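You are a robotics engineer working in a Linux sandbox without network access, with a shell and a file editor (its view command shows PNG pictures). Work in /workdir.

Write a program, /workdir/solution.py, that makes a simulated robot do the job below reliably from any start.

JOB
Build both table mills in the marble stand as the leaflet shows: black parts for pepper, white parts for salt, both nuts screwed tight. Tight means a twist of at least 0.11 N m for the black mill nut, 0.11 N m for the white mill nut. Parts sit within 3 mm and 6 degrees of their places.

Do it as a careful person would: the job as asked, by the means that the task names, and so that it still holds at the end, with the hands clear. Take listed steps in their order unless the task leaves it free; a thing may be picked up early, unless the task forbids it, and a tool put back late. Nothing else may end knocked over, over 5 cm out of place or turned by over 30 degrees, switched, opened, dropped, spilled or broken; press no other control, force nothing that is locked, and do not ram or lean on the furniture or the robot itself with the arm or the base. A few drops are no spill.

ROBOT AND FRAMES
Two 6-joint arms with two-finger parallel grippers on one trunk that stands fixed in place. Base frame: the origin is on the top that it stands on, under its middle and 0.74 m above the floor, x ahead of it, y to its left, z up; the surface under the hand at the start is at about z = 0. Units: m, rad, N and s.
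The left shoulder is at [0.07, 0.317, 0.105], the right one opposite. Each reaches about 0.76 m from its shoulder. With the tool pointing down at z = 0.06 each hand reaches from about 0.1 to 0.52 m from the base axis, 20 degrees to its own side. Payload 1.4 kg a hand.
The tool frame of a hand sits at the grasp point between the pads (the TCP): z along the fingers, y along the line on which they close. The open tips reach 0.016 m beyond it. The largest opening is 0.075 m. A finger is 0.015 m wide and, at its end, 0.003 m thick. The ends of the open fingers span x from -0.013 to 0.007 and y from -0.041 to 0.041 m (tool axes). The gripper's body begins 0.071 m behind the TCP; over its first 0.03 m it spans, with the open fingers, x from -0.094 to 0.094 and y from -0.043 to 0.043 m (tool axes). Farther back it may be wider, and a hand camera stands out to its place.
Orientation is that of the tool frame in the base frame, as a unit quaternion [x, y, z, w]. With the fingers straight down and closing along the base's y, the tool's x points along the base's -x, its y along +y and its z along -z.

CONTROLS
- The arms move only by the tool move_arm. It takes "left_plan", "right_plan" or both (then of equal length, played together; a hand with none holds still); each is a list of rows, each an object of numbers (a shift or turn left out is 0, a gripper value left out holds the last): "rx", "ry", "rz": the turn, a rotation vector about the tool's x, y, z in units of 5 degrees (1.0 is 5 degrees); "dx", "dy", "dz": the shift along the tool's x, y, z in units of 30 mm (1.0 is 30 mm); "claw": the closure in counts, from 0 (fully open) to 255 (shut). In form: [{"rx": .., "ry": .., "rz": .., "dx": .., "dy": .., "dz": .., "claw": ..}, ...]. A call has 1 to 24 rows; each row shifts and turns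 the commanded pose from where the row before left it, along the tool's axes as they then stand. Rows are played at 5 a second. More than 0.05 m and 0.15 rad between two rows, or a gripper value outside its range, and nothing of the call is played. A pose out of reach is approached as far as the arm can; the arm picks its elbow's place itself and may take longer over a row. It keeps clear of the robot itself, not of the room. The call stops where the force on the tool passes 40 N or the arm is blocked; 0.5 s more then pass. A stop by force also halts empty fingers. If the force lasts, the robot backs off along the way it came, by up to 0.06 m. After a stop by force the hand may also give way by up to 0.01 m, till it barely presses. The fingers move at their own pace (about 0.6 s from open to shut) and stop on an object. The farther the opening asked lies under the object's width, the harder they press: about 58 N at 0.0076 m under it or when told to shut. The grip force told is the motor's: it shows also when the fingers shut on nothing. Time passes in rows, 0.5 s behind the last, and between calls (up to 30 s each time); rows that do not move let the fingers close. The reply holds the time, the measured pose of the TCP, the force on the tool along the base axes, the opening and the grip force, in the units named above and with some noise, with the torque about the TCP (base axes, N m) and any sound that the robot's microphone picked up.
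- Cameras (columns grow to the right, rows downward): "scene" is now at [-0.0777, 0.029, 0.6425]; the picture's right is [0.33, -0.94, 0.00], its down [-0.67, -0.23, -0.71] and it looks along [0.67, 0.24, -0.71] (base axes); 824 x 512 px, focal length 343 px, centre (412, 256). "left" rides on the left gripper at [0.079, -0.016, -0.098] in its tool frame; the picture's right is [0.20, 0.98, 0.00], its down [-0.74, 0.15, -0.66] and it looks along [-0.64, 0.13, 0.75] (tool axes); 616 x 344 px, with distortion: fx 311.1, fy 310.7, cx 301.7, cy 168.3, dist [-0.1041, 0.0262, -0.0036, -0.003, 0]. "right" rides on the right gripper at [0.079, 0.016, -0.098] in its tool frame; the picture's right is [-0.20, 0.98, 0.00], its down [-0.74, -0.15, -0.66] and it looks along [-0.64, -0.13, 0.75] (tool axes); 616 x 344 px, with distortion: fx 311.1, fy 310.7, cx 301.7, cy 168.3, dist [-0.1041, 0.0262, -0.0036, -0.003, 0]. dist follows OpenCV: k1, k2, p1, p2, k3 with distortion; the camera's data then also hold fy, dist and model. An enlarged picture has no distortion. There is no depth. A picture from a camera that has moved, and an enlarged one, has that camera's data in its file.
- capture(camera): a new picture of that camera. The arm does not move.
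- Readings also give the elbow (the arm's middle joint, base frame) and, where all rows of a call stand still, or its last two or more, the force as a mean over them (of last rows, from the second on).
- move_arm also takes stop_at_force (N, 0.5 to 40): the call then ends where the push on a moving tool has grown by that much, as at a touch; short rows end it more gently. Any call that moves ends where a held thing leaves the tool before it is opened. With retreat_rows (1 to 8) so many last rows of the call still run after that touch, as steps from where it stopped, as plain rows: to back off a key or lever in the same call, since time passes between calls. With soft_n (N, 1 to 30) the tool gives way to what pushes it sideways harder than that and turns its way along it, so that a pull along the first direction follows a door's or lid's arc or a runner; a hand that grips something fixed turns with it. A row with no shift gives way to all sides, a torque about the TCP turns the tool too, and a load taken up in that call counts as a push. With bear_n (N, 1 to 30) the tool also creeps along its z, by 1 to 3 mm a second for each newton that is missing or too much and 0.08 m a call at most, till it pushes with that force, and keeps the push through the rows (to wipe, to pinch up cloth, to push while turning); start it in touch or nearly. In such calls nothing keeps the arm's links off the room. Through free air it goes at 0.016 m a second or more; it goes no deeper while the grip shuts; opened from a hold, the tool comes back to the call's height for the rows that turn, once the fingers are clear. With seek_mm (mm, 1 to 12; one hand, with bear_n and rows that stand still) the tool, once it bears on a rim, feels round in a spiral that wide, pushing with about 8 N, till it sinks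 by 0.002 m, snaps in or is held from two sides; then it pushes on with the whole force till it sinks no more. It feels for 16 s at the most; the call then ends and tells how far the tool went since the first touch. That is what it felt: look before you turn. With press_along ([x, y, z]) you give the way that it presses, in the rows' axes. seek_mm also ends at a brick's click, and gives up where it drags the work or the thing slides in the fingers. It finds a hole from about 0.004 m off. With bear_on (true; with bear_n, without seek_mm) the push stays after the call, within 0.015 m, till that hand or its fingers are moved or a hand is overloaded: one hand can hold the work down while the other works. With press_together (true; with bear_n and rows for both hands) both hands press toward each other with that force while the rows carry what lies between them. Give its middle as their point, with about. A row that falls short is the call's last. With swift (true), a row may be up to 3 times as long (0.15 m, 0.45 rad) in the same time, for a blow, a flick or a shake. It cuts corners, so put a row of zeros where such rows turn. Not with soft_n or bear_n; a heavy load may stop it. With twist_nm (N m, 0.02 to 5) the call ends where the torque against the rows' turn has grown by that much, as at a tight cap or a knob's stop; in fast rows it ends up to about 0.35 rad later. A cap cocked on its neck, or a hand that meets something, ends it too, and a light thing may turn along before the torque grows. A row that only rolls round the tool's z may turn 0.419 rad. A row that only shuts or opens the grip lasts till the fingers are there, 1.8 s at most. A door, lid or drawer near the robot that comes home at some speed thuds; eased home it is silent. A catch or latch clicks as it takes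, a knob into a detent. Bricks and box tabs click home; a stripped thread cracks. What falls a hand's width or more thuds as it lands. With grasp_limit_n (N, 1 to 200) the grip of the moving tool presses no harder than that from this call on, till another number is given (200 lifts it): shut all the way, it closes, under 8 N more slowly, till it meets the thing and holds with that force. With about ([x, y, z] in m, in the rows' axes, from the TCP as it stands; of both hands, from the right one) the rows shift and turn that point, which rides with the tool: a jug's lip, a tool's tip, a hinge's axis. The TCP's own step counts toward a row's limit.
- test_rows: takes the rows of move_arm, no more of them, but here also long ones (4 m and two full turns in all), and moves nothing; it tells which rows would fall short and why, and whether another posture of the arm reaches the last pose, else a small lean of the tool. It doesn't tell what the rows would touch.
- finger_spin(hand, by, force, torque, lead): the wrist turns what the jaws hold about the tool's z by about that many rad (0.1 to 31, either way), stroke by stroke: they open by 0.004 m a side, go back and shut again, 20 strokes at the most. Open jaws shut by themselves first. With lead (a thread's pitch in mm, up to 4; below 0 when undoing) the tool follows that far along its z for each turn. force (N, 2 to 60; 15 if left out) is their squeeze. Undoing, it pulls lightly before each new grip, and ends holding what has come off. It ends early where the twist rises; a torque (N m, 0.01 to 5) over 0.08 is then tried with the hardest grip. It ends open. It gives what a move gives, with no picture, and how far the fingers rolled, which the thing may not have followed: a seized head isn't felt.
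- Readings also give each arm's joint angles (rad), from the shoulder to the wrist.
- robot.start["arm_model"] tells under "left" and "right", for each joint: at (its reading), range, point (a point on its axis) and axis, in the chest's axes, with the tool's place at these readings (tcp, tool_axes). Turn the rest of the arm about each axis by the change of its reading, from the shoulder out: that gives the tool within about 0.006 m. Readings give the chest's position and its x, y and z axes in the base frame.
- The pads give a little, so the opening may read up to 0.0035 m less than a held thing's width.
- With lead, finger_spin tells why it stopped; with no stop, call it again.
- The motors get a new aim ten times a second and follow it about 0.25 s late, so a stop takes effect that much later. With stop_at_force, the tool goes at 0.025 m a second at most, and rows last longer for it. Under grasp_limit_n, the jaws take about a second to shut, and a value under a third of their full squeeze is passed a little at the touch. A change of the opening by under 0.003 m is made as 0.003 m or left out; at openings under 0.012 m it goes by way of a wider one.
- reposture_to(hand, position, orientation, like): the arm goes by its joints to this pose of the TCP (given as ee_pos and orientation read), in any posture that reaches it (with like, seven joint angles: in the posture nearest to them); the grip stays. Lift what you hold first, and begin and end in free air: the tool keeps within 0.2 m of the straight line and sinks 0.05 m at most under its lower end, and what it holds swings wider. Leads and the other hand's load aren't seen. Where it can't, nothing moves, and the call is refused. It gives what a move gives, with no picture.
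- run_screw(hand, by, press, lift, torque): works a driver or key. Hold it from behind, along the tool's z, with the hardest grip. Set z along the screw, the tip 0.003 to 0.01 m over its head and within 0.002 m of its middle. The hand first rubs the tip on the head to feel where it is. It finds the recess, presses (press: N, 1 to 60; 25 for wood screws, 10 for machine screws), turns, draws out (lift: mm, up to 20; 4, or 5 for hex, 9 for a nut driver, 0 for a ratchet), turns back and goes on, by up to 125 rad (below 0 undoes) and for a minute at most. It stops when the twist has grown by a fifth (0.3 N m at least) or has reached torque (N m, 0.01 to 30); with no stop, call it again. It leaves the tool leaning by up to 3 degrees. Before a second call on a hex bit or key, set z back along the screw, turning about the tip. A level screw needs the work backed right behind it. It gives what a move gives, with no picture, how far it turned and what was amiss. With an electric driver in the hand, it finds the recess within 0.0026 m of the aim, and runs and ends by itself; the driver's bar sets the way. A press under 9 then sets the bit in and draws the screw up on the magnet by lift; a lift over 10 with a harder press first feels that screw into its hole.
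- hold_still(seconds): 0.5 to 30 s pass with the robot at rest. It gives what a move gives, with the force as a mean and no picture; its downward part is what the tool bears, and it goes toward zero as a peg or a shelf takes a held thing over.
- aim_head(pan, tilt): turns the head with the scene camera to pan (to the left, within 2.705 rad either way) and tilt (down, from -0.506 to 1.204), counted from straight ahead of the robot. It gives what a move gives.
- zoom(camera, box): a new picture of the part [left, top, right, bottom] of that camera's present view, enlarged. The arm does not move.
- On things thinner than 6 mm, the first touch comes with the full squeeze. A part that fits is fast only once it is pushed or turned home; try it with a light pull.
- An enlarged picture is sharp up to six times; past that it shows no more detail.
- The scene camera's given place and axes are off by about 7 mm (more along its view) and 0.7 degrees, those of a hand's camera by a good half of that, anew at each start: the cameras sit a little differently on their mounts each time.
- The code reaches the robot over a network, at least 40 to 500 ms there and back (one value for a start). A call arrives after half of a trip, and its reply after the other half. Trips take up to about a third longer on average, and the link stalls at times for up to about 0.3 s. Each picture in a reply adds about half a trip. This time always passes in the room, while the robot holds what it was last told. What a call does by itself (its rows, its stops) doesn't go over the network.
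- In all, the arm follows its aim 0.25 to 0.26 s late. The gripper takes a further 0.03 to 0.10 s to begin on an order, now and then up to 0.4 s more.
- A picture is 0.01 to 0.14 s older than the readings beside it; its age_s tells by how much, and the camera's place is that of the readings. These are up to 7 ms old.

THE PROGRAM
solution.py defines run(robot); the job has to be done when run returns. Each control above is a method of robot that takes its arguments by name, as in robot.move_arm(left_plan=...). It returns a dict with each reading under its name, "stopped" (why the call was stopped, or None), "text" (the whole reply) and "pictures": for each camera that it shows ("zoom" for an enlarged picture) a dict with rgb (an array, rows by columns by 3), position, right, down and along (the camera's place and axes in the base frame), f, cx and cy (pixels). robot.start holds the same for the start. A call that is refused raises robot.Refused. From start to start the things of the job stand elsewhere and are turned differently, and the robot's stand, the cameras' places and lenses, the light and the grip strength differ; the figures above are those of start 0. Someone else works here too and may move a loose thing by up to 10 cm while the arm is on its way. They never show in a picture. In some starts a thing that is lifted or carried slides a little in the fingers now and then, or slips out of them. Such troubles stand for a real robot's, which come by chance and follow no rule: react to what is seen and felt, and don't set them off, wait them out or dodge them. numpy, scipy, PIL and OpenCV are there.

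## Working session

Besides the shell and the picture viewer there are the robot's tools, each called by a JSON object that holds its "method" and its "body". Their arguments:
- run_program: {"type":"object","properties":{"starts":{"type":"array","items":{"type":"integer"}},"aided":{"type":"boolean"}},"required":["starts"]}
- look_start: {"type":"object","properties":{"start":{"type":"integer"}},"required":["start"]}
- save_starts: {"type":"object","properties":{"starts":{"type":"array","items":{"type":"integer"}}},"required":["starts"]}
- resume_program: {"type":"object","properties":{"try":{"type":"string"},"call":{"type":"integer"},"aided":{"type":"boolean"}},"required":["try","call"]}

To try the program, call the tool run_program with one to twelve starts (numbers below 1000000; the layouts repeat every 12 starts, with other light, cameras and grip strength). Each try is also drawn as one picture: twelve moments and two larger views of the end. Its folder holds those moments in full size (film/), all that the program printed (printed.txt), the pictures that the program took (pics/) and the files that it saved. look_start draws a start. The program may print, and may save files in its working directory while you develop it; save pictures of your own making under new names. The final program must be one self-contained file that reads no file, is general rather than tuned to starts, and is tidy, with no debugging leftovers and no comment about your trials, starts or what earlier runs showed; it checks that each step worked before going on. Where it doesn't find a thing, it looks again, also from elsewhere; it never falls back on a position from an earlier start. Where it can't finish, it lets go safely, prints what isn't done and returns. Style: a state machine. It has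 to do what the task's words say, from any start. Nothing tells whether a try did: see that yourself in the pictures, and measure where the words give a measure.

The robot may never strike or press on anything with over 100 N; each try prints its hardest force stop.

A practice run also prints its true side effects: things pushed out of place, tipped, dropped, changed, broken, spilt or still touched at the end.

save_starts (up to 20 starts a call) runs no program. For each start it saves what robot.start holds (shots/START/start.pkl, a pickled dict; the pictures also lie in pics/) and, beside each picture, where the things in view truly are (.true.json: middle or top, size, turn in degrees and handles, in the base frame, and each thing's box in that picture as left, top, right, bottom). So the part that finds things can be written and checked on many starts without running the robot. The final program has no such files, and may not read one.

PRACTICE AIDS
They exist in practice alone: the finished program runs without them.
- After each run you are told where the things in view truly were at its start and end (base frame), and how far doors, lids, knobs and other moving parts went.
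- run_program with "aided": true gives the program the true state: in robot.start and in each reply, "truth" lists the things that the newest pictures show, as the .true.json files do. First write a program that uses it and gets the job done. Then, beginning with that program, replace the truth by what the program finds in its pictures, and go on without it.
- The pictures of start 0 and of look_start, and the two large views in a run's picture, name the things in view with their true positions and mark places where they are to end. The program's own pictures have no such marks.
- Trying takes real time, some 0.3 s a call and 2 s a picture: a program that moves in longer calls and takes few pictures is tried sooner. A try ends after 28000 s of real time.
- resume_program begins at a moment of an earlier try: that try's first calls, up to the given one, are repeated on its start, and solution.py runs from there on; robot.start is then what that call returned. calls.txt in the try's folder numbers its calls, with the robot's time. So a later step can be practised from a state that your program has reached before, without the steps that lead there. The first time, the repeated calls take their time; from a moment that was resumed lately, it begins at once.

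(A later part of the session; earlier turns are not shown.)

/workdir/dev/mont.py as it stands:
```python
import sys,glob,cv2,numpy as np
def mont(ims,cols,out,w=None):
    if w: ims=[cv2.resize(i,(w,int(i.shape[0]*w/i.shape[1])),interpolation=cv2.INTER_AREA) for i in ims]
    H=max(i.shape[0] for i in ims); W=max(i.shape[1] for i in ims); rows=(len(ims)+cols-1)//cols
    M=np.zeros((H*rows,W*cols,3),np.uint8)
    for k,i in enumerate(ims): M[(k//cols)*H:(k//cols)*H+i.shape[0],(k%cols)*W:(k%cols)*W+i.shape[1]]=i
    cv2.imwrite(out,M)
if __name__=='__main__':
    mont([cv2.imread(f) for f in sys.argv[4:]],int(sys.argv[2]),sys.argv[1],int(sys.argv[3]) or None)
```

```bash
cd /workdir/dev; cat ovs.py; python ovs.py 041 2 700 306 309 316 317
```

```text
import sys,glob,cv2,os
from mont import mont
run,cols,w=sys.argv[1],int(sys.argv[2]),int(sys.argv[3]); sel=[]
F=sorted(glob.glob(f'/workdir/runs/{run}*/ov/*.jpg'),key=lambda f:int(f.split('_')[-1][:-4]))
for a in sys.argv[4:]:
    lo,hi=(a.split('-')*2)[:2]
    sel+=[f for f in F if int(lo)<=int(os.path.basename(f)[:4])<=int(hi)]
mont([cv2.imread(f) for f in sel],cols,'/tmp/a.png',w or None)
```

View /tmp/a.png

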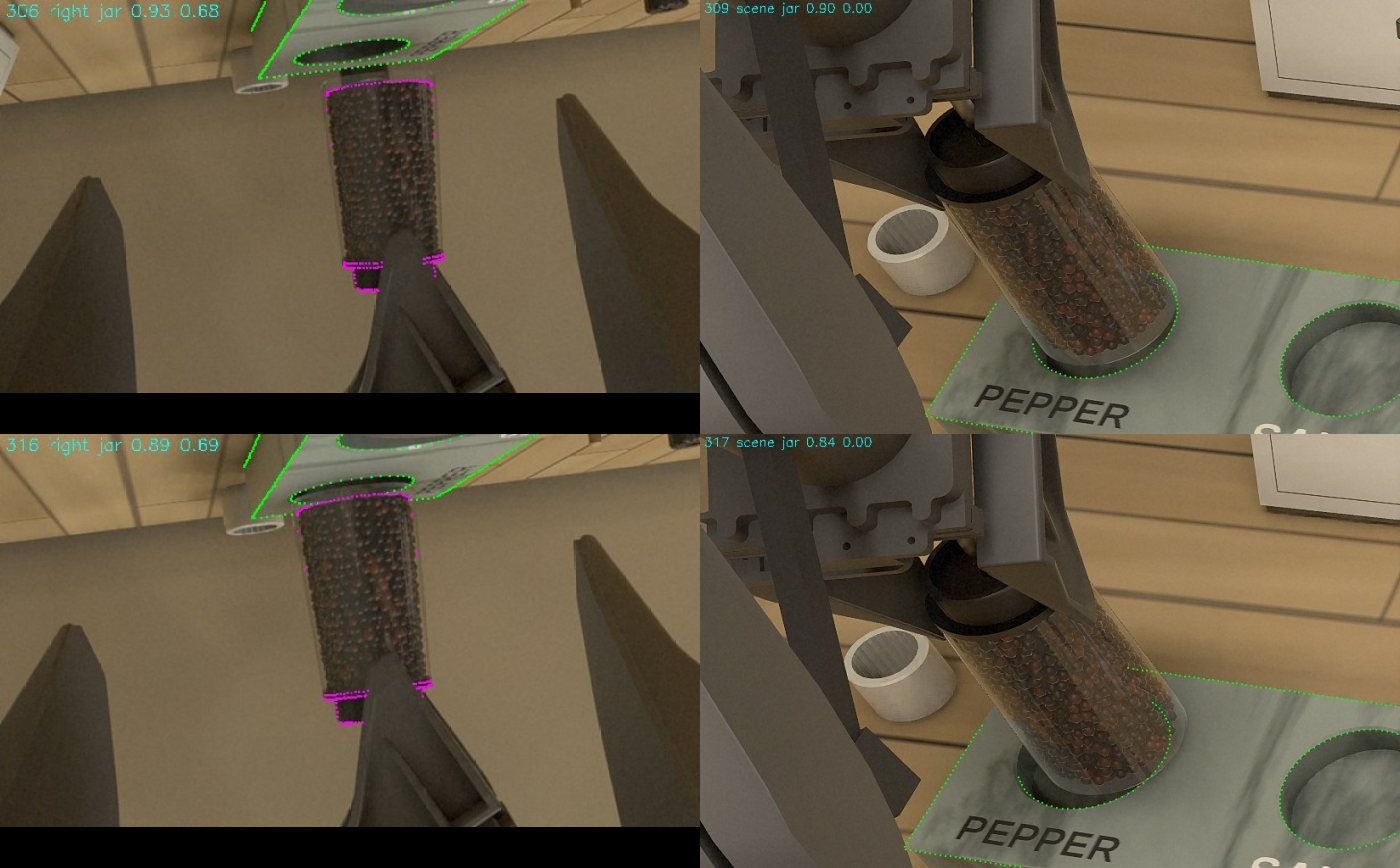

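```bash
cd /workdir/dev; cat t50.py; cat dbg.py; grep -c "s nopart" ../runs/03[4-9]*/log.txt ../runs/04*/log.txt
```

```text
"""held reads: errors by kind"""
import glob,re,sys,numpy as np,collections
kind=sys.argv[1]; tot=0
for f in sorted(glob.glob('/workdir/runs/0[234]*/log.txt')):
    if int(f.split('/')[-2][:3])<int(sys.argv[2]): continue
    pend=[]
    for l in open(f):
        s=l.strip()
        m=re.match(r'(\d+) G \[(.*?)\] \S+ true \[(.*?)\](.*)',s)
        if m and ' e[' in s: pend.append(m)
        k=re.match(r'the (\w+) of the \w+ mill (is in place|does not sit)',s) or re.match(r'fit_in: the (\w+) ',s)
        if 'PICK' in s: pend=[]
        if k:
            if k.group(1)==kind and pend:
                tot+=1; E=[]
                for m in pend:
                    t=np.array(m.group(3).split(),float); g=np.array(m.group(2).split(),float)
                    if t[4]>0.5: continue
                    r=re.search(r' r\[(.*?)\](\d\.\d+)/(\d\.\d+)(?: h(\d\.\d+)\[(.*?)\])?',m.group(4))
                    E.append((m.group(1),np.linalg.norm((g-t[:3])[:2]),(g-t[:3])[2],r and float(r.group(3)),r and r.group(5) and (np.array(r.group(5).split(),float)-t[:3])[2]))
                bad=[e for e in E if e[1]>2.2 or abs(e[2])>2.8]
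                if bad: print(f.split('/')[-2],len(E),' '.join(f"{e[0]}:{e[1]:.1f},z{e[2]:.0f},s{e[3]},h{e[4] and round(e[4])}" for e in bad[:6]))
            pend=[]
print(tot)
"""dev hooks: prints states, fits and truth; saves overlays."""
import time, pickle, numpy as np, cv2, mill, traceback, os
from mill import *
np.set_printoptions(precision=1,suppress=True,linewidth=190)
import builtins
LOGF=open('log.txt','w')
def print(*a,**k): builtins.print(*a,**k,file=LOGF,flush=True)
mill.print=print
REF=[]; T={}; LINK=[None]; NC=[0]; PIC=[0]; OPT=dict(overlay=True,pkl=False,verbose=True)
NAME={'peppercorn jar':('jar','black'),'rock salt jar':('jar','white')}
def kc(o):
    n=o['name'].split()
    if o['name'] in NAME: return NAME[o['name']]
    if n[-1] in STEPS and 'thumb' not in n: return n[-1],'steel' if n[-1] in STEEL else n[0]
_call=Link.call
def call(self,control,**a):
    LINK[0]=self; NC[0]+=1
    if NC[0]>OPT.get('cap',1e9): raise RuntimeError('cap')
    r=_call(self,control,**a)
    if control in('zoom','capture'):
        T['last']=r.get('truth')
        if 'all' in T: T['all'].update({(o['name'],tuple(np.round(o['centre'],2))):o for o in r.get('truth') or []})
    elif control!='test_rows' and any(w in r.get('text','') for w in('reach','meet','thud','crack','click')):
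        print('   !',NC[0],[l for l in r['text'].split('\n') if any(w in l for w in('reach','meet','thud','crack','click'))])
    if control=='move_arm' and r.get('stopped') and OPT['verbose']:
        h='left' if 'left_plan' in a else 'right'
        print('      stop',NC[0],r['stopped'][11:].replace('(left hand)','')[:34],np.array(r[h+'_wrist_force']))
    return r
Link.call=call
def now(): return f"[{NC[0]} t{LINK[0].readings.get('time',0):.0f} cpu{time.process_time():.0f}]" if LINK[0] else '[]'
def draw(view,fits,txt):
    if not OPT['overlay']: return
    im=(255*(view.rgb[:,:,::-1]/255.)**(1/1.4)).astype(np.uint8).copy()
    for k,f in enumerate(fits):
        if f is None: continue
        for u in view.project(f.edges(f.pose)[0]):
            x,y=int(round(u[0])),int(round(u[1]))
            if 0<=x<im.shape[1]-1 and 0<=y<im.shape[0]-1: im[y:y+2,x:x+2]=[(0,255,0),(255,0,255),(0,255,255)][k%3]
    cv2.putText(im,f'{NC[0]} {txt}',(4,14),0,.5,(255,255,0)); os.makedirs('ov',exist_ok=True); cv2.imwrite(f'ov/{NC[0]:04d}_{PIC[0]}.jpg',im,[cv2.IMWRITE_JPEG_QUALITY,88]); PIC[0]+=1
    if OPT['pkl']: pickle.dump(dict(rgb=view.rgb.astype(np.uint8),eye=view.eye,axes=view.axes,f=view.f,centre=view.centre,truth=T.get('last'),poses=[f and (f.guess.p,f.guess.R,f.pose.p,f.pose.R) for f in fits],txt=txt),open(f'ov/{NC[0]:04d}_{PIC[0]-1}.pkl','wb'))
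def wrap_method(cls,name):
    def deco(f):
        old=getattr(cls,name)
        def new(self,*a,**k): return f(old,self,*a,**k)
        new.__name__=name; setattr(cls,name,new)
    return deco
for st in 'wake survey choose search pick deliver fit_in check regrip screw inspect recover give_up'.split():
    @wrap_method(Job,st)
    def _(old,self,st=st):
        if st not in('choose','fit_in','check'): print(now(),st.upper(),*( [(g:=self.grasp).arm.name,g.thing,g.thing.middle*1000,'lying' if g.thing.lying else '' if g.thing.upright else 'upside', 'lean',round(np.arcsin(-g.pose.R[2,0]),2),'side',round(np.arcsin(g.pose.R[2,1]),2),'open',round(g.opening,3),'hold',round(g.thing.pose.local(g.pose.point(TIPS))[2],3)] if st=='pick' else []))
        r=old(self)
        if st in('survey','search'):
            w=self.world
            print('    stand',w.stand.p[:2]*1000,np.degrees(bearing(w.stand.R[:,0])).round(),'lack',less(w.wanted(),w.loose),'clutter',len(w.clutter),' '.join(f"{t.kind[:2]}{t.colour[0]}{t.score:.2f}{'' if t.upright else 'L' if t.lying else 'U'}" for t in w.loose))
        return r
def true_rel(g):
    L=T.get('last')
    if not L: return None
    jars=[o for o in L if kc(o)==('jar',g.mill.colour)]
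    parts=[o for o in L if kc(o) and kc(o)[0]==g.kind]
    if g.kind=='jar':
        st=[o for o in L if o['name']=='marble mill stand']
        if not st or not jars: return None
        S=Pose(at_height(st[0]['centre'],0),rot(UP*np.radians(st[0]['yaw'])))
        W=min((S.point(w*vec(1,s,1)) for w in WELLS for s in(1,-1)),key=lambda w:norm(w-g.mill.well))
        return np.r_[(np.array(jars[0]['centre'])-W-UP*.074)*1000,jars[0]['tilt']]
    if not jars or not parts: return None
    j=np.array(jars[0]['centre']); o=min(parts,key=lambda o:norm(np.array(o['centre'])-j-UP*.08))
    return np.r_[(np.array(o['centre'])-j+UP*(.074-g.part.height/2))*1000,o['tilt'],jars[0]['tilt']]
@wrap_method(Gauge,'find_mill')
def _(old,self,camera,expected):
    r=old(self,camera,expected)
    if r is None: print('      no mill in',camera.name,NC[0])
    return r
def log(self,camera,base,part):
    hand=self.__dict__.pop('hand',None)
    if base: draw(base.view,[base,part and (part if part.view is base.view else None)] if hand is None else [base,part,hand],f'{camera.name} {self.kind} {base.score:.2f} {part.score if part else 0:.2f}')
    self.txt=getattr(self,'txt','')
    if base and part:
        p=base.pose.inverse()*part.pose
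        self.txt+=f' {camera.name[0]}{p.on_axis(self.part.height/2)*1000-UP*self.part.height*500}{base.score:.2f}/{part.score:.2f}'
        if hand: self.txt+=f' h{hand.score:.2f}{(base.pose.local(part.guess.on_axis(self.part.height/2))-UP*self.part.height/2)*1000}'
    elif base: self.txt+=f' {camera.name[0]} nopart'
    t=true_rel(self)
    if t is not None: self.tr=t
Gauge.log=log
@wrap_method(Gauge,'read')
def _(old,self,resting=None):
    self.txt=''; self.tr=None; e=self.expected() if resting is None else None
    p=old(self,resting)
    if e: self.txt+=f' e{e.on_axis(self.part.height/2)*1000-UP*self.part.height*500}'
    if OPT['verbose']: print('     ',NC[0],'G',p.on_axis(self.part.height/2)*1000-UP*self.part.height*500,f'{np.degrees(angle_between(p.axis,UP)):.1f}','true',self.tr,self.txt)
    return p
@wrap_method(Picker,'recognise')
def _(old,self,arm,thing):
    try: return old(self,arm,thing)
    finally:
        F=self.fits
        draw(F[0][1].view,[F[0][1]],f'recog {F[0][0]} {F[0][1].score:.2f}')
        print('    recog',NC[0],' '.join(f"{k}{f.pose.axis[2]:+.1f}:{f.score:.2f}/{f.evidence:.2f}" for k,f in F[:4]),'pale',round(F[0][1].paleness(),2),'det',round(F[0][1].detail().mean(),2),'off',(F[0][1].pose.on_axis(F[0][1].shape.height/2)-thing.middle)*1000)
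@wrap_method(Picker,'look')
def _(old,self,arm,shape,guess,*a,**k):
    f=old(self,arm,shape,guess,*a,**k); draw(f.view,[f],f'look {f.score:.2f}')
    if OPT['verbose']: print('      look',NC[0],f'{f.score:.2f} d{f.detail().mean():.1f}',arm.pose.local(f.pose.p)*1000)
    return f
@wrap_method(Arm,'review_grip')
def _(old,self,*a):
    g=self.grip; f=old(self,*a)
    if f: draw(f.view,[f],f'grip {f.score:.2f}')
    if OPT['verbose'] and (not a or not f or norm(g.p-self.grip.p)>.0015): print('      grip',NC[0],g.p*1000,'->',self.grip.p*1000,self.grip.axis,'w',self.opening,f and round(f.score,2))
    return f
def relyaw():
    L=T.get('last') or []; N=[o for o in L if kc(o) and kc(o)[0]=='nut' and o['centre'][2]>.1]
    return [(o['name'][0],(o['yaw']-j['yaw'])%360,j['yaw']) for o in N for j in L if kc(j)==('jar',kc(o)[1])]
Fitter.report=lambda self,h,firm,stopped: print('    stroke',NC[0],round(h*1000,2),round(firm),stopped,round(getattr(self,'turned',0),2),self.arm.reading('wrist_force'),self.arm.reading('wrist_torque').tolist(),relyaw())
@wrap_method(Scout,'search')
def _(old,self):
    n=len(self.blind); t=time.process_time(); r=old(self); print('    search',NC[0],r,n,'->',len(self.blind),[str(t) for t in self.world.loose[-2:]],round(time.process_time()-t,1)); return r
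# ---- snapshots for resume
@wrap_method(Job,'choose')
def _(old,self):
    L=self.crew.link; r,L.robot=L.robot,None; rd=L.readings; L.readings={k:v for k,v in rd.items() if k not in('pictures','arm_model')}
    g,self.scout.last_glance=self.scout.last_glance,None
    os.makedirs('snap',exist_ok=True)
    ft,self.scout.first_tones=self.scout.first_tones,None
    if not os.path.exists('snap/first.npy') and ft is not None: np.save('snap/first.npy',ft.astype(np.float16))
    if OPT.get('snap') and 'wake' not in self.__dict__: pickle.dump(self,open(f'snap/{NC[0]}.pkl','wb'))
    L.robot=r; L.readings=rd; self.scout.last_glance=g; self.scout.first_tones=ft
    return old(self)
def resume(robot,run,n,state='choose'):
    import glob
    job=pickle.load(open(glob.glob(f'/workdir/runs/{run}*/snap/{n}.pkl')[0],'rb')); job.crew.link.robot=robot; NC[0]=n; LINK[0]=job.crew.link
    F=glob.glob(f'/workdir/runs/{run}*/snap/first.npy'); job.scout.first_tones=np.load(F[0]).astype(np.float32) if F else None
    job.scout.unchanged=lambda: (job.scout.__dict__.pop('unchanged'),setattr(job.scout,'last_glance',job.scout.glance()),True)[2]
    job.wake=getattr(job,state); Job.run(job)
@wrap_method(Aim,'note')
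def _(old,self,spot,play,passed):
    old(self,spot,play,passed); print('      peck',NC[0],'ok' if passed else 'MISS',spot[:2]*1000,'play',round(play*1000,2),'next',self.best(play)[:2]*1000)
@wrap_method(Picker,'shove')
def _(old,self,thing):
    print('    shove',thing.thing,thing.stroke*1000); return old(self,thing)
@wrap_method(Arm,'reaches')
def _(old,self,poses):
    r=old(self,poses)
    if not r: REF.append(self.name[0])
    elif REF: print('    refused',NC[0],''.join(REF)); REF.clear()
    return r
@wrap_method(Fitter,'watch')
def _(old,self,gauge):
    old(self,gauge)
    if len(gauge.vantages)!=1: print('    watch',NC[0],[c.name for c in gauge.cameras],len(gauge.vantages))
@wrap_method(HandCamera,'with_bearings')
def _(old,self,*a):
    c=old(self,*a); print('    bearings',NC[0],self.name,np.degrees(rotvec_of(c.error.R))); return c


# ---- fault injection: OPT['drop']={kind:probability}; drops the load somewhere along the carry
RNG=np.random.default_rng(); DROPS={}
@wrap_method(Arm,'sweep')
def _(old,self,postures):
    t=self.load
    if t is None or RNG.random()>=OPT.get('drop',{}).get(t.kind,0) or DROPS.get(t.kind,0)>=OPT.get('most',{}).get(t.kind,2) or (OPT.get('only_to_mill') and not T.get('to_mill')): return old(self,postures)
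    DROPS[t.kind]=DROPS.get(t.kind,0)+1
    rows=[]; self.play=lambda r: rows.extend(r); old(self,postures); del self.play
    n=max(1,int(len(rows)*RNG.uniform(*OPT.get('share',(.1,1.0))))); rows=rows[:n]
    k=max(0,n-3); rows[k]=dict(rows[k],**self.claw_row(min(self.opening+.012,.075)))
    try: self.play(rows)
    except Trouble: pass
    print('  INJECT',NC[0],t,'row',n,'at',self.pose.p*1000); self.link.call('hold_still',seconds=1.0); self.play([self.claw_row(0)])
    raise Trouble('injected: the held thing left the tool')
@wrap_method(Fitter,'approach')
def _(old,self,*a):
    T['to_mill']=True
    try: return old(self,*a)
    finally: T['to_mill']=False
@wrap_method(Survey,'run_on_changes')
def _(old,self,*a):
    n=len(self.things); old(self,*a); print('    changes',NC[0],[(str(t),round(float(t.score),2),t.middle*1000,t.pose.axis) for t in self.things[n:]])
@wrap_method(Scout,'survey')
def _(old,self):
    T['all']={}; old(self)
    odd=[o for o in T['all'].values() if kc(o) and o['centre'][2]<.08 and not any((t.kind,t.colour)==kc(o) and norm(t.middle-o['centre'])<.02 and abs(np.degrees(np.arccos(np.clip(t.pose.axis[2],-1,1)))-o['tilt'])%180<30 for t in self.world.loose)]
    if odd: print('    UNMATCHED',[(o['name'],np.array(o['centre'])*1000,o['tilt']) for o in odd])
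    T.pop('all')

@wrap_method(Job,'pick')
def _(old,self):
    if self.grasp.thing.kind==OPT.get('until'): raise RuntimeError('until')
    return old(self)
../runs/034_start37/log.txt:0
../runs/034_start39/log.txt:0
../runs/034_start40/log.txt:0
../runs/034_start41/log.txt:0
../runs/034_start42/log.txt:0
../runs/034_start43/log.txt:1
../runs/034_start44/log.txt:0
../runs/034_start45/log.txt:0
../runs/034_start46/log.txt:0
../runs/034_start47/log.txt:0
../runs/036_start39/log.txt:0
../runs/036_start47/log.txt:0
../runs/036_start48/log.txt:0
../runs/036_start49/log.txt:0
../runs/036_start50/log.txt:0
../runs/036_start54/log.txt:1
../runs/036_start56/log.txt:0
../runs/036_start57/log.txt:0
../runs/036_start58/log.txt:0
../runs/037_start57/log.txt:0
../runs/039_start61/log.txt:0
../runs/039_start62/log.txt:0
../runs/039_start63/log.txt:0
../runs/039_start64/log.txt:0
../runs/039_start66/log.txt:5
../runs/039_start68/log.txt:0
../runs/039_start69/log.txt:1
../runs/039_start71/log.txt:0
../runs/040_start66/log.txt:0
../runs/041_start62/log.txt:25
```

```bash
cd /workdir/dev; cat p2_vision.py
```

```text
# ---------------------------------------------------------------------------------- pictures

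class View:
    """An undistorted picture with its camera."""

    BINS = 8
    CHANNELS = np.float32([[0.33, 0.34, 0.33], [0.7, 0.0, -0.7], [-0.4, 0.8, -0.4]])

    def __init__(self, picture):
        self.rgb = np.asarray(picture["rgb"], np.float32)
        self.size = vec(self.rgb.shape[1], self.rgb.shape[0])
        self.eye = np.array(picture["position"], float)
        self.axes = np.array([picture[k] for k in ("right", "down", "along")], float)
        self.f = float(picture["f"])
        self.centre = vec(picture["cx"], picture["cy"]) - 0.5
        self._cache = {}

    def forget(self):
        """Frees the memory of the maps that were worked out."""
        self._cache.clear()

    def project(self, points):
        c = (np.asarray(points) - self.eye) @ self.axes.T
        return self.centre + self.f * c[..., :2] / np.maximum(c[..., 2:], 1e-3)

    def depth(self, points):
        return (np.asarray(points) - self.eye) @ self.axes[2]

    def ray(self, pixels):
        xy = (np.asarray(pixels) - self.centre) / self.f
        return xy @ self.axes[:2] + self.axes[2]

    def on_plane(self, pixels, z=0.0):
        ray = self.ray(pixels)
        return self.eye + ray * (z - self.eye[2]) / np.minimum(ray[..., 2:], -1e-3)

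    def holds(self, pixels, border=3):
        return np.all((pixels > border) & (pixels < self.size - 1 - border), axis=-1)

    @staticmethod
    def sample(image, pixels):
        """The image's values at pixels of any array shape."""
        flat = np.asarray(pixels, np.float32).reshape(-1, 2)
        grid = np.zeros((len(flat) // 1024 + 1, 1024, 2), np.float32)
        grid.reshape(-1, 2)[:len(flat)] = flat
        values = cv2.remap(image, grid, None, cv2.INTER_LINEAR, borderMode=cv2.BORDER_REPLICATE)
        return values.reshape((-1,) + image.shape[2:])[:len(flat)].reshape(pixels.shape[:-1] + image.shape[2:])

    def slopes(self, blur):
        """Slopes of brightness and colour along columns and rows, in units of the picture's grain."""
        if ("slopes", blur) not in self._cache:
            smooth = cv2.GaussianBlur(cv2.transform(self.rgb, self.CHANNELS), (0, 0), blur)
            gx, gy = (cv2.Sobel(smooth, cv2.CV_32F, *order, ksize=1, scale=0.5) for order in ((1, 0), (0, 1)))
            grain = np.percentile(np.abs(gx[::7, ::7]), 40, axis=(0, 1)) * 1.9
            scale = np.diag(1 / np.maximum(grain, 0.3 / blur))
            self._cache["slopes", blur] = cv2.transform(gx, scale), cv2.transform(gy, scale)
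        return self._cache["slopes", blur]

    @staticmethod
    def edge_worth(across, along):
        """0 to 1: how surely slopes across and along a line mean an edge on that line."""
        strength = np.maximum(norm(across) - 0.8 * norm(along), 0.0)
        return strength ** 2 / (strength ** 2 + 9.0)

    def edge_maps(self):
        """For each direction of the normal, a half-size map of the edges' worth."""
        if "maps" not in self._cache:
            gx, gy = (g[::2, ::2].copy() for g in self.slopes(1.6))
            angles = np.float32(np.arange(self.BINS) * np.pi / self.BINS)
            worth = [self.edge_worth(gx * c + gy * s, gy * c - gx * s).astype(np.float32)
                     for c, s in zip(np.cos(angles), np.sin(angles))]
            self._cache["maps"] = [cv2.GaussianBlur(w, (0, 0), 0.7) for w in worth]
        return self._cache["maps"]

    def detail(self):
        """A map, from 0 to 3, of fine detail; seen from near, the wood has none."""
        if "detail" not in self._cache:
            fine, coarse = (cv2.GaussianBlur(self.rgb.mean(axis=2), (0, 0), blur) for blur in (0.9, 2.0))
            detail = np.abs(fine - coarse)
            self._cache["detail"] = np.clip(detail / (np.percentile(detail, 60) + 1e-3) - 3, 0, 3)
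        return self._cache["detail"]

    def edge_profiles(self, pixels, normals, offsets, blur):
        """The worth of an edge at each offset along each normal."""
        tangents = normals[:, ::-1] * (-1, 1)
        spots = (pixels[:, None, None] + normals[:, None, None] * offsets[None, :, None, None]
                 + tangents[:, None, None] * vec(-2.5, 0.0, 2.5)[None, None, :, None])
        gx, gy = (self.sample(g, spots).mean(axis=2) for g in self.slopes(blur))
        nx, ny = normals[:, :1, None], normals[:, 1:, None]
        across, along = gx * nx + gy * ny, gy * nx - gx * ny
        return self.edge_worth(across, along), norm(across)


# ---------------------------------------------------------------------------------- shapes

def circle(x, y, z, radius):
    return [(x + radius * np.cos(t), y + radius * np.sin(t), z) for t in np.linspace(0, 2 * np.pi, 41)]


class Turned:
    """A solid of revolution about its z. Its outlines are lists of (radius, height) in mm.

    `walls` give a silhouette, `rims` show as circles; each ends with a weight, below 0 where no edge should be.
    `section` is a list of polygons of the solid, for what it hides. `drums` (radius, bottom, top) enclose it.
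    The band `face` (bottom, top, radius) shows its colour.
    """

    CELL = 0.25 * MM

    def __init__(self, section, walls, rims, drums=None, face=None, reversible=False):
        self.section, self.walls, self.rims, self.reversible = section, walls, rims, reversible
        self.radius, self.height = np.vstack(section).max(axis=0) * MM
        self.drums = drums or [(self.radius / MM, 0, self.height / MM)]
        self.face = vec(*face) * MM if face else vec(0.3 * self.height, 0.97 * self.height, 0.85 * self.radius)
        self.hulls = np.array([circle(0, 0, z0, r)[::2] + circle(0, 0, z1, r)[::2] for r, z0, z1 in self.drums]) * MM
        self.corners = self.hulls.reshape(-1, 3)
        solid = np.zeros((int(self.height / self.CELL) + 4, int(self.radius / self.CELL) + 4), np.uint8)
        for polygon in section:
            cv2.fillPoly(solid, [np.round(np.array(polygon) * MM / self.CELL + (0, 1)).astype(np.int32)], 1)
        self.solid = cv2.erode(solid, np.ones((5, 5), np.uint8)) > 0

    def topped(self, other, lift):
        """This solid with another one on its axis, `lift` higher."""
        dz = lift / MM
        return Turned(self.section + [[(r, z + dz) for r, z in polygon] for polygon in other.section],
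                      self.walls + [(r0, z0 + dz, r1, z1 + dz, w) for r0, z0, r1, z1, w in other.walls],
                      self.rims + [(r, z + dz, w) for r, z, w in other.rims],
                      self.drums + [(r, z0 + dz, z1 + dz) for r, z0, z1 in other.drums])

    def width_at(self, height):
        return 2 * MM * min(self.drums, key=lambda drum: max(drum[1] - height / MM, height / MM - drum[2]))[0]

    def gap(self, pose, points):
        """How far the points lie outside."""
        local = pose.local(points)
        r, z0, z1 = np.transpose(self.drums) * MM
        out, z = norm(local[..., None, :2]) - r, local[..., 2:]
        over = np.maximum(z0 - z, z - z1)
        return (np.hypot(np.maximum(out, 0), np.maximum(over, 0)) + np.minimum(np.maximum(out, over), 0)).min(axis=-1)

    def hides(self, pose, points, eye):
        """Which of the points this solid hides from the eye."""
        start = pose.local(points)
        ray = unit(pose.local(eye) - start)
        flat = np.maximum(norm(ray[:, :2]), 1e-3)
        nearest = -np.sum(start[:, :2] * ray[:, :2], axis=1) / flat ** 2
        off_axis = norm(start[:, :2] + ray[:, :2] * nearest[:, None])
        inside = np.sqrt(np.maximum(self.radius ** 2 - off_axis ** 2, 0)) / flat
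        ends = np.sort((vec(0, self.height) - start[:, 2:]) / (ray[:, 2:] + 1e-9), axis=1)
        enters = np.maximum(np.maximum(nearest - inside, ends[:, 0]), 0)
        leaves = np.minimum(np.minimum(nearest + inside, ends[:, 1]), norm(pose.local(eye) - start))
        steps = np.linspace(enters, np.maximum(leaves, enters), 64, axis=1)
        x, y, z = (start[:, k, None] + ray[:, k, None] * steps for k in range(3))
        column = np.minimum(np.sqrt(x * x + y * y) / self.CELL, self.solid.shape[1] - 1)
        row = np.clip(z / self.CELL + 1.5, 0, self.solid.shape[0] - 1)
        return self.solid[row.astype(int), column.astype(int)].any(axis=1)

    def edges(self, pose, eye, spacing):
        """Points on the edges that the eye sees, with their directions and weights."""
        seen_from = pose.local(eye)
        distance, facing = np.hypot(*seen_from[:2]) + 1e-9, bearing(seen_from)
        lines = []
        for r, z, weight in self.rims:
            t = np.linspace(0, 2 * np.pi, max(12, int(2 * np.pi * r * MM / spacing)), endpoint=False)
            c, s = np.cos(t), np.sin(t)
            lines.append((np.c_[r * c, r * s, z + 0 * t] * MM, np.c_[-s, c, 0 * t], weight))
        for r0, z0, r1, z1, weight in self.walls:
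            cosine = (r0 * MM + (r1 - r0) / (z1 - z0) * (seen_from[2] - z0 * MM)) / distance
            if abs(cosine) < 1:
                count = max(2, int(abs(z1 - z0) * MM / spacing))
                t = (np.arange(count)[:, None] + 0.5) / count
                for side in (-1, 1):
                    out = level(facing + side * np.arccos(cosine))
                    a, b = (out * r0 + UP * z0) * MM, (out * r1 + UP * z1) * MM
                    lines.append((a + (b - a) * t, unit(b - a) + 0 * t, weight))
        return visible_edges(self, pose, eye, lines)


def drum(radius, height):
    return Turned([[(0, 0), (radius, 0), (radius, height), (0, height)]], [], [])


def visible_edges(shape, pose, eye, lines):
    points = pose.point(np.vstack([line[0] for line in lines]))
    tangents = np.vstack([line[1] for line in lines]) @ pose.R.T
    weights = np.concatenate([np.full(len(line[0]), line[2]) for line in lines])
    shown = ~shape.hides(pose, points, eye)
    return points[shown], tangents[shown], weights[shown]


class Block:
    """A convex solid, given by its corners, with `lines` (corners, weight) that show as edges; all in mm."""

    def __init__(self, corners, lines=()):
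        self.corners = np.array(corners, float) * MM
        self.hulls = self.corners[None]
        self.lines = [(np.array(line, float) * MM, weight) for line, weight in lines]
        self.planes = np.unique(ConvexHull(self.corners).equations.round(6), axis=0)
        self.radius, self.height = norm(self.corners[:, :2]).max(), self.corners[:, 2].max()

    @staticmethod
    def slab(length, width, height, lines=()):
        ring = [(x * length / 2, y * width / 2) for x, y in ((-1, -1), (1, -1), (1, 1), (-1, 1), (-1, -1))]
        top, foot = ([(x, y, z) for x, y in ring] for z in (height, 0))
        return Block(top + foot, [(top, 1.0), (foot, 0.3), *lines])

    def gap(self, pose, points):
        """How far the points lie outside, at the least."""
        return (pose.local(points) @ self.planes[:, :3].T + self.planes[:, 3]).max(axis=-1)

    def hides(self, pose, points, eye):
        start = pose.local(points)
        outside = start @ self.planes[:, :3].T + self.planes[:, 3] + 0.2 * MM
        closing = (pose.local(eye) - start) @ self.planes[:, :3].T
        crossing = -outside / np.where(np.abs(closing) < 1e-12, 1e-12, closing)
        enters = np.where(closing < 0, crossing, 0.0).max(axis=1)
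        leaves = np.where(closing >= 0, crossing, 1.0).min(axis=1)
        return enters < leaves

    def edges(self, pose, eye, spacing):
        lines = []
        for corners, weight in self.lines:
            for a, b in zip(corners, corners[1:]):
                count = max(1, int(norm(b - a) / spacing))
                t = (np.arange(count)[:, None] + 0.5) / count
                lines.append((a + (b - a) * t, unit(b - a) + 0 * t, weight))
        return visible_edges(self, pose, eye, lines)


class Balls:
    """A solid made of balls."""

    AROUND = unit(np.array([way for way in itertools.product((-1.0, 0.0, 1.0), repeat=3) if any(way)]))

    def __init__(self, centres, radii):
        self.centres, self.radii = centres, radii
        self.hulls = centres[:, None] + radii[:, None, None] * self.AROUND
        self.corners = self.hulls.reshape(-1, 3)

    def gap(self, pose, points):
        return (cdist(pose.local(points), self.centres) - self.radii).min(axis=1)

    @staticmethod
    def cover(centres, radii, points, eye):
        ray, toward = eye - points, centres - points[:, None]
        share = np.clip(np.sum(toward * ray[:, None], axis=-1) / np.sum(ray * ray, axis=-1)[:, None], 0, 1)
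        return (norm(toward - share[..., None] * ray[:, None]) < radii).any(axis=1)

    def hides(self, pose, points, eye):
        return self.cover(self.centres, self.radii, pose.local(points), pose.local(eye))


class Group:
    """Several (shape, pose) pairs as one rigid shape, for fitting; it counts as having the first one's size."""

    def __init__(self, members):
        self.members, self.radius, self.height = members, members[0][0].radius, members[0][0].height
        self.corners = np.vstack([pose.point(shape.corners) for shape, pose in members])

    def edges(self, pose, eye, spacing):
        members, found = [(shape, pose * place) for shape, place in self.members], []
        for shape, place in members:
            edges = shape.edges(place, eye, spacing)
            for other, where in members:
                if where is not place and other.height > 0.02:
                    shown = ~other.hides(where, edges[0], eye)
                    edges = [values[shown] for values in edges]
            found.append(edges)
        return [np.concatenate(values) for values in zip(*found)]


def any_hides(solids, points, eye):
    """Which of the points any of these (shape, pose) pairs hides from the eye."""
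    return np.any([np.zeros(len(points))] + [shape.hides(pose, points, eye) for shape, pose in solids], axis=0)


def fingertips(opening):
    """The outlines of both fingertips as the hand's own camera sees them, in the tool's frame."""
    back = [(6, 2.9, 15.5), (6.6, 3.8, 9.6), (7.2, 4.5, 2.6), (8, 5.1, -5.4), (8, 8.4, -17.4)]
    pad = [(5.4, 0.15, 15), (-4.5, 0.15, 15), (-13.3, 0.15, 4.6), (-26, 0.15, -11.4)]
    lines = [([(x, side * (opening / MM / 2 + y), z) for x, y, z in line], 1.0)
             for side in (-1, 1) for line in (back, pad)]
    return Block(PALM.corners / MM, lines)


def finger(side):
    """One finger as two blocks, in the tool's frame but with its pad on y = 0; the first has its outlines."""
    end = [(-36, -18, 7), (-13.3, 4.6, 4.5), (-5.3, 15.8, 3), (5.8, 15.8, 3), (7.2, 2.6, 4.5), (8.2, -18, 8.5)]
    root = [(8.5, -18, 9), (-38, -18, 7), (9, -45, 30), (-95, -50, 20), (9, -70, 30), (-95, -70, 20)]
    faces = [[[(x, side * thickness * outer, z) for x, z, thickness in piece] for outer in (0, 1)]
             for piece in (end, root)]
    return [Block(faces[0][0] + faces[0][1], [(face, 1.0) for face in faces[0]]), Block(faces[1][0] + faces[1][1])]


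FINGERS = {side: finger(side) for side in (-1, 1)}
PALM = Block(list(itertools.product((-95, 12), (-45, 45), (-85, -60))))


def finger_pair(near, opening):
    """The outlines of both fingers' ends, in the tool's frame, as they look from the side `near`."""
    lines = [(line / MM + (0, side * opening / MM / 2, 0), weight) for side in (near, -near)
             for line, weight in FINGERS[side][0].lines]
    return Block(np.vstack([line for line, _ in lines[:2]]), lines[:3])


# The inner ends of the plates that the arms stand on, in the base frame.
PLATES = Block([(x, y, z) for x in (24, 96) for y in (-300, 300) for z in (0, 2)],
               [([(x, side * y, 2) for x, y in ((24, 265), (24, 205), (29, 200), (91, 200), (96, 205), (96, 250))], 1.0)
                for side in (-1, 1)]
               + [(circle(x, y, 2, 3)[::5], 1.0) for x in (40, 80) for y in (-250, -210, 210, 250)])
# The stand's wells lie along its x; its labels lie toward -y.
WELLS = [vec(x, 0.008, 0.012) for x in (-0.055, 0.055)]
LABELS = [vec(x, -0.037, 0.026) for x in (-0.055, 0.055)]
STAND = Block.slab(210, 100, 26, [(circle(x, 8, 26, 29.3), 1.5) for x in (-55, 55)])
PEGS = [vec(x, 0.0, 0.009) for x in (-0.081, -0.027, 0.027, 0.081)]
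BOARD = Block.slab(210, 44, 9)
PEG = Block.slab(5, 5, 11)
SHAPES = {
    "jar": Turned(
        [[(0, 0), (25, 0), (28, 4), (25.7, 88), (25.5, 90), (20.8, 90), (20.8, 100), (19.8, 102), (17.7, 102),
          (17.5, 96), (3, 96), (3, 146.5), (1.8, 148), (0, 148)]],
        [(27.6, 6, 25.4, 84, 0.3), (20.8, 91, 20.7, 100, 1), (3, 97, 3, 139, 1), (2.75, 140, 2.75, 146.3, 2)],
        [(25.5, 90, 1), (25.6, 87.8, 0.4), (19.8, 102, 0.7), (17.7, 102, 0.7), (20.8, 90, 0.3), (17.5, 96, 0.3),
         (27, 1, 0.3), (1.9, 148, 1)],
        [(28, 0, 90), (21, 90, 102), (3, 102, 148)], (90, 102, 19.5)),
    "spring": Turned(
        [[(4.8, 0), (6.3, 0), (6.3, 16), (4.8, 16)]],
        [(6.2, 1, 6.2, 15, 1)],
        [(6.15, 0.5, 1), (6.15, 15.5, 1), (4.72, 15.8, 0.7), (4.72, 0.2, 0.7)], reversible=True),
    "ring": Turned(
        [[(13, 0), (16.3, 0), (17, 23), (16.3, 24), (13, 24)]],
        [(16.75, 1, 16.9, 23, 1)],
        [(16.6, 0.4, 1), (16.9, 23.4, 1), (13, 24, 1), (13, 0, 1)], reversible=True),
    "cone": Turned(
        [[(3.6, 0), (8.2, 0), (11.7, 10), (11.7, 19), (9, 20), (3.6, 20)]],
        [(8.65, 0.5, 11.8, 10, 1), (11.8, 10, 11.8, 18.5, 1)],
        [(8.35, 0, 1), (11.8, 10, 0.3), (11.75, 19, 0.7), (3.65, 20, 1.5), (3.65, 0, 1.5)]),
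    "crown": Turned(
        [[(22, 0), (25.7, 0), (27, 48), (25.6, 50), (3.7, 50), (3.7, 44), (22, 44)]],
        [(25.7, 1, 27, 47, 1)],
        [(25.5, 0.3, 0.5), (25.7, 50, 1), (26.9, 48, 0.3), (3.7, 50, 3), (22, 0, 0.5)], face=(46, 50, 18)),
    "nut": Turned(
        [[(0, 12), (3.2, 12), (3.2, 0), (12.3, 0), (13, 1), (13, 14.5), (11, 17), (0, 17)]],
        [(13.05, 1, 13.05, 14.5, 1)],
        [(12.6, 0.4, 1), (13.05, 14.5, 0.3), (11.05, 17, 1), (3.2, 0, 1.5)]),
}
JAR_BODY = drum(28, 90).topped(drum(21, 12), 0.09)
# Seen from the side, any coil of a spring might pass for its end: the end has no edges below it.
SPRING_END = Turned(SHAPES["spring"].section, [(6.2, 0.3, 6.2, 15, 1)],
                    [(6.15, 0.1, 1), (6.15, 1.5, 1), (6.15, 15.5, 1), (4.72, 15.8, 0.7),
                     (6.15, -1.7, -0.4), (6.15, -3.3, -0.4)])
SEATS = {"jar": 0.0, "spring": 0.096, "ring": 0.096, "cone": 0.112, "crown": 0.090, "nut": 0.140}


# ---------------------------------------------------------------------------------- fitting

class Fit:
    """Lays a shape's edges onto those of a picture, starting from a guessed pose.

    `spread` (m) and `tilt` (rad) tell how far off the guess may be: each is one size, one for each
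    base axis, or an ellipsoid. `screens` are (shape, pose) pairs that may stand in front. `span`
    limits the edges that count to these heights of the shape. It tilts about its middle, or about
    the height `pivot`.
    """

    def __init__(self, view, shape, guess, spread, tilt=0.05, screens=(), span=None, pivot=None):
        self.view, self.shape, self.guess, self.span = view, shape, guess, span
        outline = shape.edges(guess, view.eye, shape.radius / 3)[0]
        outline = np.vstack([outline, guess.point(shape.corners[::3] * (1.05, 1.05, 1.0))])
        self.screens = [(solid, place) for solid, place in screens if solid.hides(place, outline, view.eye).any()]
        height = np.mean(span) if span else max(shape.height, 0) / 2
        self.pivot_height = height if pivot is None else pivot
        self.pivot, middle = guess.on_axis(self.pivot_height), guess.on_axis(height)
        self.pose, self.score, self.share, self.whole_weight = guess, 0.0, 0.0, 1.0
        self.scale = view.f / max(view.depth(middle), 0.02)
        self.spacing = np.clip(shape.radius * self.scale / 14, 2, 6) / self.scale
        spread, tilt = (size if np.ndim(size) == 2 else np.eye(3) * size for size in (spread, tilt))
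        self.prior = np.linalg.inv(block_diag(spread @ spread, tilt @ tilt))
        sight = unit(middle - view.eye)
        self.deeper = sight / np.sqrt(sight @ self.prior[:3, :3] @ sight)
        to_pixels = self.scale * (view.axes[:2] - np.outer((view.project(middle) - view.centre) / view.f, view.axes[2]))
        self.scatter = to_pixels @ spread @ spread @ to_pixels.T

    def edges(self, pose):
        points, tangents, weights = self.shape.edges(pose, self.view.eye, self.spacing)
        keep = np.ones(len(points), bool)
        if self.span:
            heights = pose.local(points)[:, 2]
            keep &= (heights >= self.span[0]) & (heights <= self.span[1])
        self.whole_weight = weights[keep].clip(0).sum()
        for shape, place in self.screens:
            keep &= ~shape.hides(place, points, self.view.eye)
        return points[keep], tangents[keep], weights[keep]

    def in_picture(self, points, tangents):
        pixels = self.view.project(points)
        run = unit(self.view.project(points + tangents * 1e-4) - pixels)
        return pixels, run[:, ::-1] * (1, -1)

    def starts(self, guess, count):
        """The likeliest shifts of a guess across the line of sight."""
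        points, tangents, weights = self.edges(guess)
        reach = int(np.clip(1.25 * np.sqrt(self.scatter.diagonal().max()), 2, 130))
        pixels, normals = self.in_picture(points, tangents)
        bins = np.round(bearing(normals) / np.pi * View.BINS).astype(int) % View.BINS
        maps = [np.pad(m, 2 * reach + 1, constant_values=0.12) for m in self.view.edge_maps()]
        total = np.zeros((2 * reach + 1,) * 2, np.float32)
        near = self.view.holds(pixels, -2 * reach + 2)
        for (x, y), k, weight in zip(np.round(pixels[near] / 2).astype(int) + reach + 1, bins[near], weights[near]):
            total += np.float32(weight) * maps[k][y:y + 2 * reach + 1, x:x + 2 * reach + 1]
        shifts = 2.0 * np.stack(np.meshgrid(*[np.arange(-reach, reach + 1)] * 2), axis=-1)
        unlikely = np.sum(shifts @ np.linalg.inv(self.scatter) * shifts, axis=-1)
        total = total / max(weights[near].clip(0).sum(), 1e-6) - 0.006 * unlikely
        rows, columns = np.nonzero(total == ndimage.maximum_filter(total, 5))
        best = np.argsort(-total[rows, columns])[:count]
        return [guess.shifted(shifts[rows[i], columns[i]] @ self.view.axes[:2] / self.scale) for i in best]

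    def error(self, pose):
        return np.r_[pose.on_axis(self.pivot_height) - self.pivot, rotvec_of(pose.R @ self.guess.R.T)]

    def refine(self, pose, slacks=(5, 4, 3, 2.2, 1.6, 1.2, 1.0, 1.0)):
        """Draws the edges, round by round, to the picture's edges within a shrinking slack (px)."""
        for round_number, slack in enumerate(slacks):
            if round_number % 3 == 0:
                points, tangents, weights = self.edges(pose)
                local, runs = pose.local(points), tangents @ pose.R
            points = pose.point(local)
            pixels, normals = self.in_picture(points, runs @ pose.R.T)
            offsets = np.linspace(-2.5, 2.5, 21) * slack
            worth, strength = self.view.edge_profiles(pixels, normals, offsets, 1.6 if slack > 2 else 1.1)
            crest = (strength / (ndimage.maximum_filter1d(strength, int(8 / slack) * 2 + 1, axis=1) + 1e-6)) ** 6
            belief = worth * crest * np.exp(-0.5 * (offsets / slack) ** 2)
            mass = belief.sum(axis=1) + 1e-9
            misses = belief @ offsets / mass
            trust = belief.max(axis=1)
            trust = weights.clip(0) * self.view.holds(pixels) * trust / (trust + 0.15) / (6 * (slack ** 2 + 0.5))
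            pivot = pose.on_axis(self.pivot_height)
            pull = (self.view.f * normals @ self.view.axes[:2]
                    - np.sum(normals * (pixels - self.view.centre), axis=1)[:, None] * self.view.axes[2])
            pull /= self.view.depth(points)[:, None]
            J = np.c_[pull, np.cross(points - pivot, pull)]
            step = np.linalg.solve(J.T @ (J * trust[:, None]) + self.prior,
                                   1.3 * J.T @ (trust * misses) - self.prior @ self.error(pose))
            pose = pose.turned(step[3:], pivot).shifted(step[:3])
        return pose

    def rate(self, pose):
        """The share of the edges that the picture bears out, and the share that is in view."""
        points, tangents, weights = self.edges(pose)
        pixels, normals = self.in_picture(points, tangents)
        shown = self.view.holds(pixels)
        weight = weights[shown].clip(0).sum()
        if np.sum(weights[shown] > 0) < 8:
            return 0.0, 0.0
        worth, strength = self.view.edge_profiles(pixels, normals, np.arange(-4.0, 5.0), 1.1)
        worth = worth[:, 3:6].max(axis=1) * (strength[:, 3:6].max(axis=1) / (strength.max(axis=1) + 1e-6)) ** 2
        return max(worth[shown] @ weights[shown] / weight, 0.0), weight / self.whole_weight

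    @property
    def evidence(self):
        """The score, raised for a shape that explains much: for choosing among shapes."""
        explained = self.score * self.share * self.whole_weight * self.spacing
        return self.score * min(1.0, 0.4 + self.share) + 0.06 * np.log(explained / 0.1 + 1e-3)

    def detail(self):
        """The picture's fine detail, pixel by pixel, inside the shape's outline."""
        inside = np.zeros(self.view.rgb.shape[:2], np.uint8)
        outline = cv2.convexHull(np.round(self.view.project(self.pose.point(self.shape.corners))).astype(np.int32))
        cv2.polylines(cv2.fillConvexPoly(inside, outline, 1), [outline], True, 1, 5)
        return np.r_[self.view.detail()[inside > 0], 0.0]

    def skin(self):
        """Points of the shape's upper part that the picture shows."""
        low, high, radius = self.shape.face
        points = self.pose.point([p for z in np.linspace(low, high, 5) for p in circle(0, 0, z, radius)[::2]])
        for shape, place in self.screens:
            points = points[~shape.hides(place, points, self.view.eye)]
        return points if len(points) else self.pose.p[None]

    def paleness(self):
        """How bright the shape is in blue, against what lies around it."""
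        around = self.pose.on_axis(self.shape.height / 4) + circle(0, 0, 0, self.shape.radius + 0.025)
        own, other = (self.view.sample(self.view.rgb, self.view.project(points))[:, 2]
                      for points in (self.skin(), around))
        return np.percentile(own, 70) / (np.percentile(other, 60) + 1)

    def run(self, tries=3):
        """Searches and refines; with no tries, only refines the guess."""
        points = self.edges(self.guess)[0]
        if len(points) < 8:
            return self
        growth = np.ptp(self.view.project(points + self.deeper) - self.view.project(points), axis=0).max()
        guesses = [self.guess.shifted(k * self.deeper) for k in ((0, -1.3, 1.3) if growth > 8 else (0,))]
        best = -np.inf
        for start in [start for guess in guesses for start in self.starts(guess, tries)] or [self.guess]:
            pose = self.refine(start)
            score, share = self.rate(pose)
            error = self.error(pose)
            merit = score * share ** 0.3 - 0.004 * error @ self.prior @ error
            if merit > best:
                best, self.pose, self.score, self.share = merit, pose, score, share
        return self


def rough_fit(view, shape, guess, screens, height=0.0):
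    """Fits a large shape, around this height of it, for a camera that errs most in where it points."""
    middle = guess.on_axis(height)
    sight, fits = middle - view.eye, []
    spread = lopsided(sight, 0.008, 0.006 + 0.04 * norm(sight))
    for roll in (0.0, -0.045, 0.045):
        if not any(fit.score > 0.7 for fit in fits):
            rolled = guess.turned(unit(sight) * roll, middle)
            fits.append(Fit(view, shape, rolled, spread, 0.05, screens, pivot=height).run(4))
    return max(fits, key=lambda fit: fit.score)
```

```bash
cd /workdir/dev; grep -h " G .* s\[" ../runs/039*/log.txt | grep -v " l\[" | sed 's/  */ /g; s/\[ /[/g' | awk 'NR%6==0' | cut -c1-170 | head -40; sed -n 1,60p t47.py
```

```text
 128 G [0.7 -0.2 9.3] 0.8 true [1.9 -0.2 10. 1. ] r[0.1 3.1 8.4]0.92/0.64 s[1.6 0.4 10.1]0.90/0.58 e[0.8 0.8 8.8]
 176 G [-0.6 -0.7 18.5] 0.7 true [-0.9 -1.3 19. 1. ] r[-0.6 -1.6 19.3]0.94/0.85 s[-0.4 -0.6 19.3]0.80/0.67 e[-0.5 -0.8 18.3]
 87 G [0.9 0.6 21.8] 0.9 true [1. -0.1 23. 1. ] r[0.7 0.9 22.3]0.91/0.70 s[0.9 0.2 22.8]0.94/0.63 e[1. 0.3 22. ]
 135 G [-1.1 1.5 40.2] 1.0 true [-2. 0.9 42. 0. ] r[-1.4 1.9 41.3]0.92/0.75 s[-0.9 1.4 42.1]0.88/0.72 e[-1.9 -0.3 40.1]
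 63 G [-2.3 -0.7 39. ] 1.6 true [-3. -0.9 39. 2. ] r[-2.5 -0.9 38.9]0.98/0.75 s[-2.1 -0.6 39.3]0.93/0.55 e[-2.5 -4.3 35.2]
 171 G [-0.9 -1.8 28.7] 3.0 true [-2. -1.9 29. 2. ] r[-1.5 3.7 26.6]0.97/0.79 s[-0.3 -1.9 29.6]0.88/0.53 e[-0.2 -0.6 27.1]
 196 G [-0.3 -0.7 0.3] 0.2 true [-1. -0.9 0. 0. ] r[-0.3 -1.8 0.9]0.90/0.84 s[-0.4 -1. 0.8]0.84/0.80
 84 G [-0.3 0.2 1. ] 0.8 true [0.9 0.3 0. 0. ] r[0.1 2.1 -0. ]0.92/0.79 s[0.2 0.6 1.1]0.91/0.80
 132 G [1.1 -0.4 0.3] 0.3 true [2.1 -0.8 0. 0. ] r[1.1 -0.6 0.7]0.92/0.74 s[1.4 -0.4 1. ]0.79/0.85
 225 G [1. 0.1 1. ] 0.4 true [1.1 -0.4 0. 0. ] r[2. 2. -0.2]0.94/0.73 s[1.3 0.3 0.3]0.93/0.76
 70 G [-1. 0. 31.3] 1.0 true [-0.1 -0.3 32. 1. ] r[-1.1 -0.3 31.7]0.97/0.69 s[-0.6 0.2 32.2]0.92/0.60 e[0.3 -0.9 36.1]
 311 G [-2. 2.7 32.9] 1.5 true [-1.9 2.5 33. 2. ] r[-1.9 1.6 33.8]0.95/0.67 s[-1.7 3. 33.9]0.81/0.66 e[-1.9 -1.6 36.9]
 335 G [0.3 -0.6 17.8] 0.6 true [0.1 -0.5 18. 1. ] r[0.8 -3.6 19.3]0.93/0.81 s[0.7 -0.4 18.4]0.82/0.67 e[0.4 -0.9 18.3]
 863 G [-2.2 4.2 136.3] 0.9 true [-3. 110. 96. 0. 0.] l nopart r nopart s[-4.8 5.4 138.1]0.87/0.46
 95 G [-0.6 -0.1 10.8] 0.6 true [-1.5 -3.1 10. 2. ] r[0.3 2.3 9.3]0.91/0.77 s[-0.8 -0.4 9.5]0.91/0.43 e[-0.2 -1.1 8.5]
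 144 G [1.4 -0.6 1.4] 0.5 true [0.7 -1.4 0. 0. ] r[1.6 -0.6 1.1]0.83/0.77 s[1.3 -0.8 1. ]0.79/0.81
"""resting reads: scores of true and false sightings by kind and camera"""
import glob,re,sys,numpy as np,collections
D=collections.defaultdict(list)
for f in sorted(glob.glob('/workdir/runs/0[23]*/log.txt')):
    if int(f.split('/')[-2][:3])<24: continue
    L=open(f).read().split('\n'); pend=[]
    for l in L:
        s=l.strip()
        m=re.match(r'(\d+) G \[(.*?)\] \S+ true \[(.*?)\](.*)',s)
        if m and ' e[' not in s: pend.append(m)
        k=re.match(r'the (\w+) of the \w+ mill (is in place|does not sit)',s) or re.match(r'check: the (\w+) is not',s)
        if s.startswith('stroke') or 'PICK' in s: pend=[]
        if k:
            for m in pend:
                t=np.array(m.group(3).split(),float)
                for c,p,b,sc in re.findall(r' ([lrs])\[(.*?)\](\d\.\d+)/(\d\.\d+)',m.group(4)):
                    p=np.array(p.split(),float); ok=np.linalg.norm(p-t[:3])<7.5 and t[3]<20
                    D[k.group(1),c,ok].append((float(sc),f.split('/')[-2],m.group(1)))
            pend=[]
for k in sorted(D):
    v=np.array([x[0] for x in D[k]]); print(k,len(v),np.percentile(v,[0,2,10,50,90,98,100]).round(2),sorted(D[k])[:2] if k[2] else sorted(D[k])[-2:])
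```

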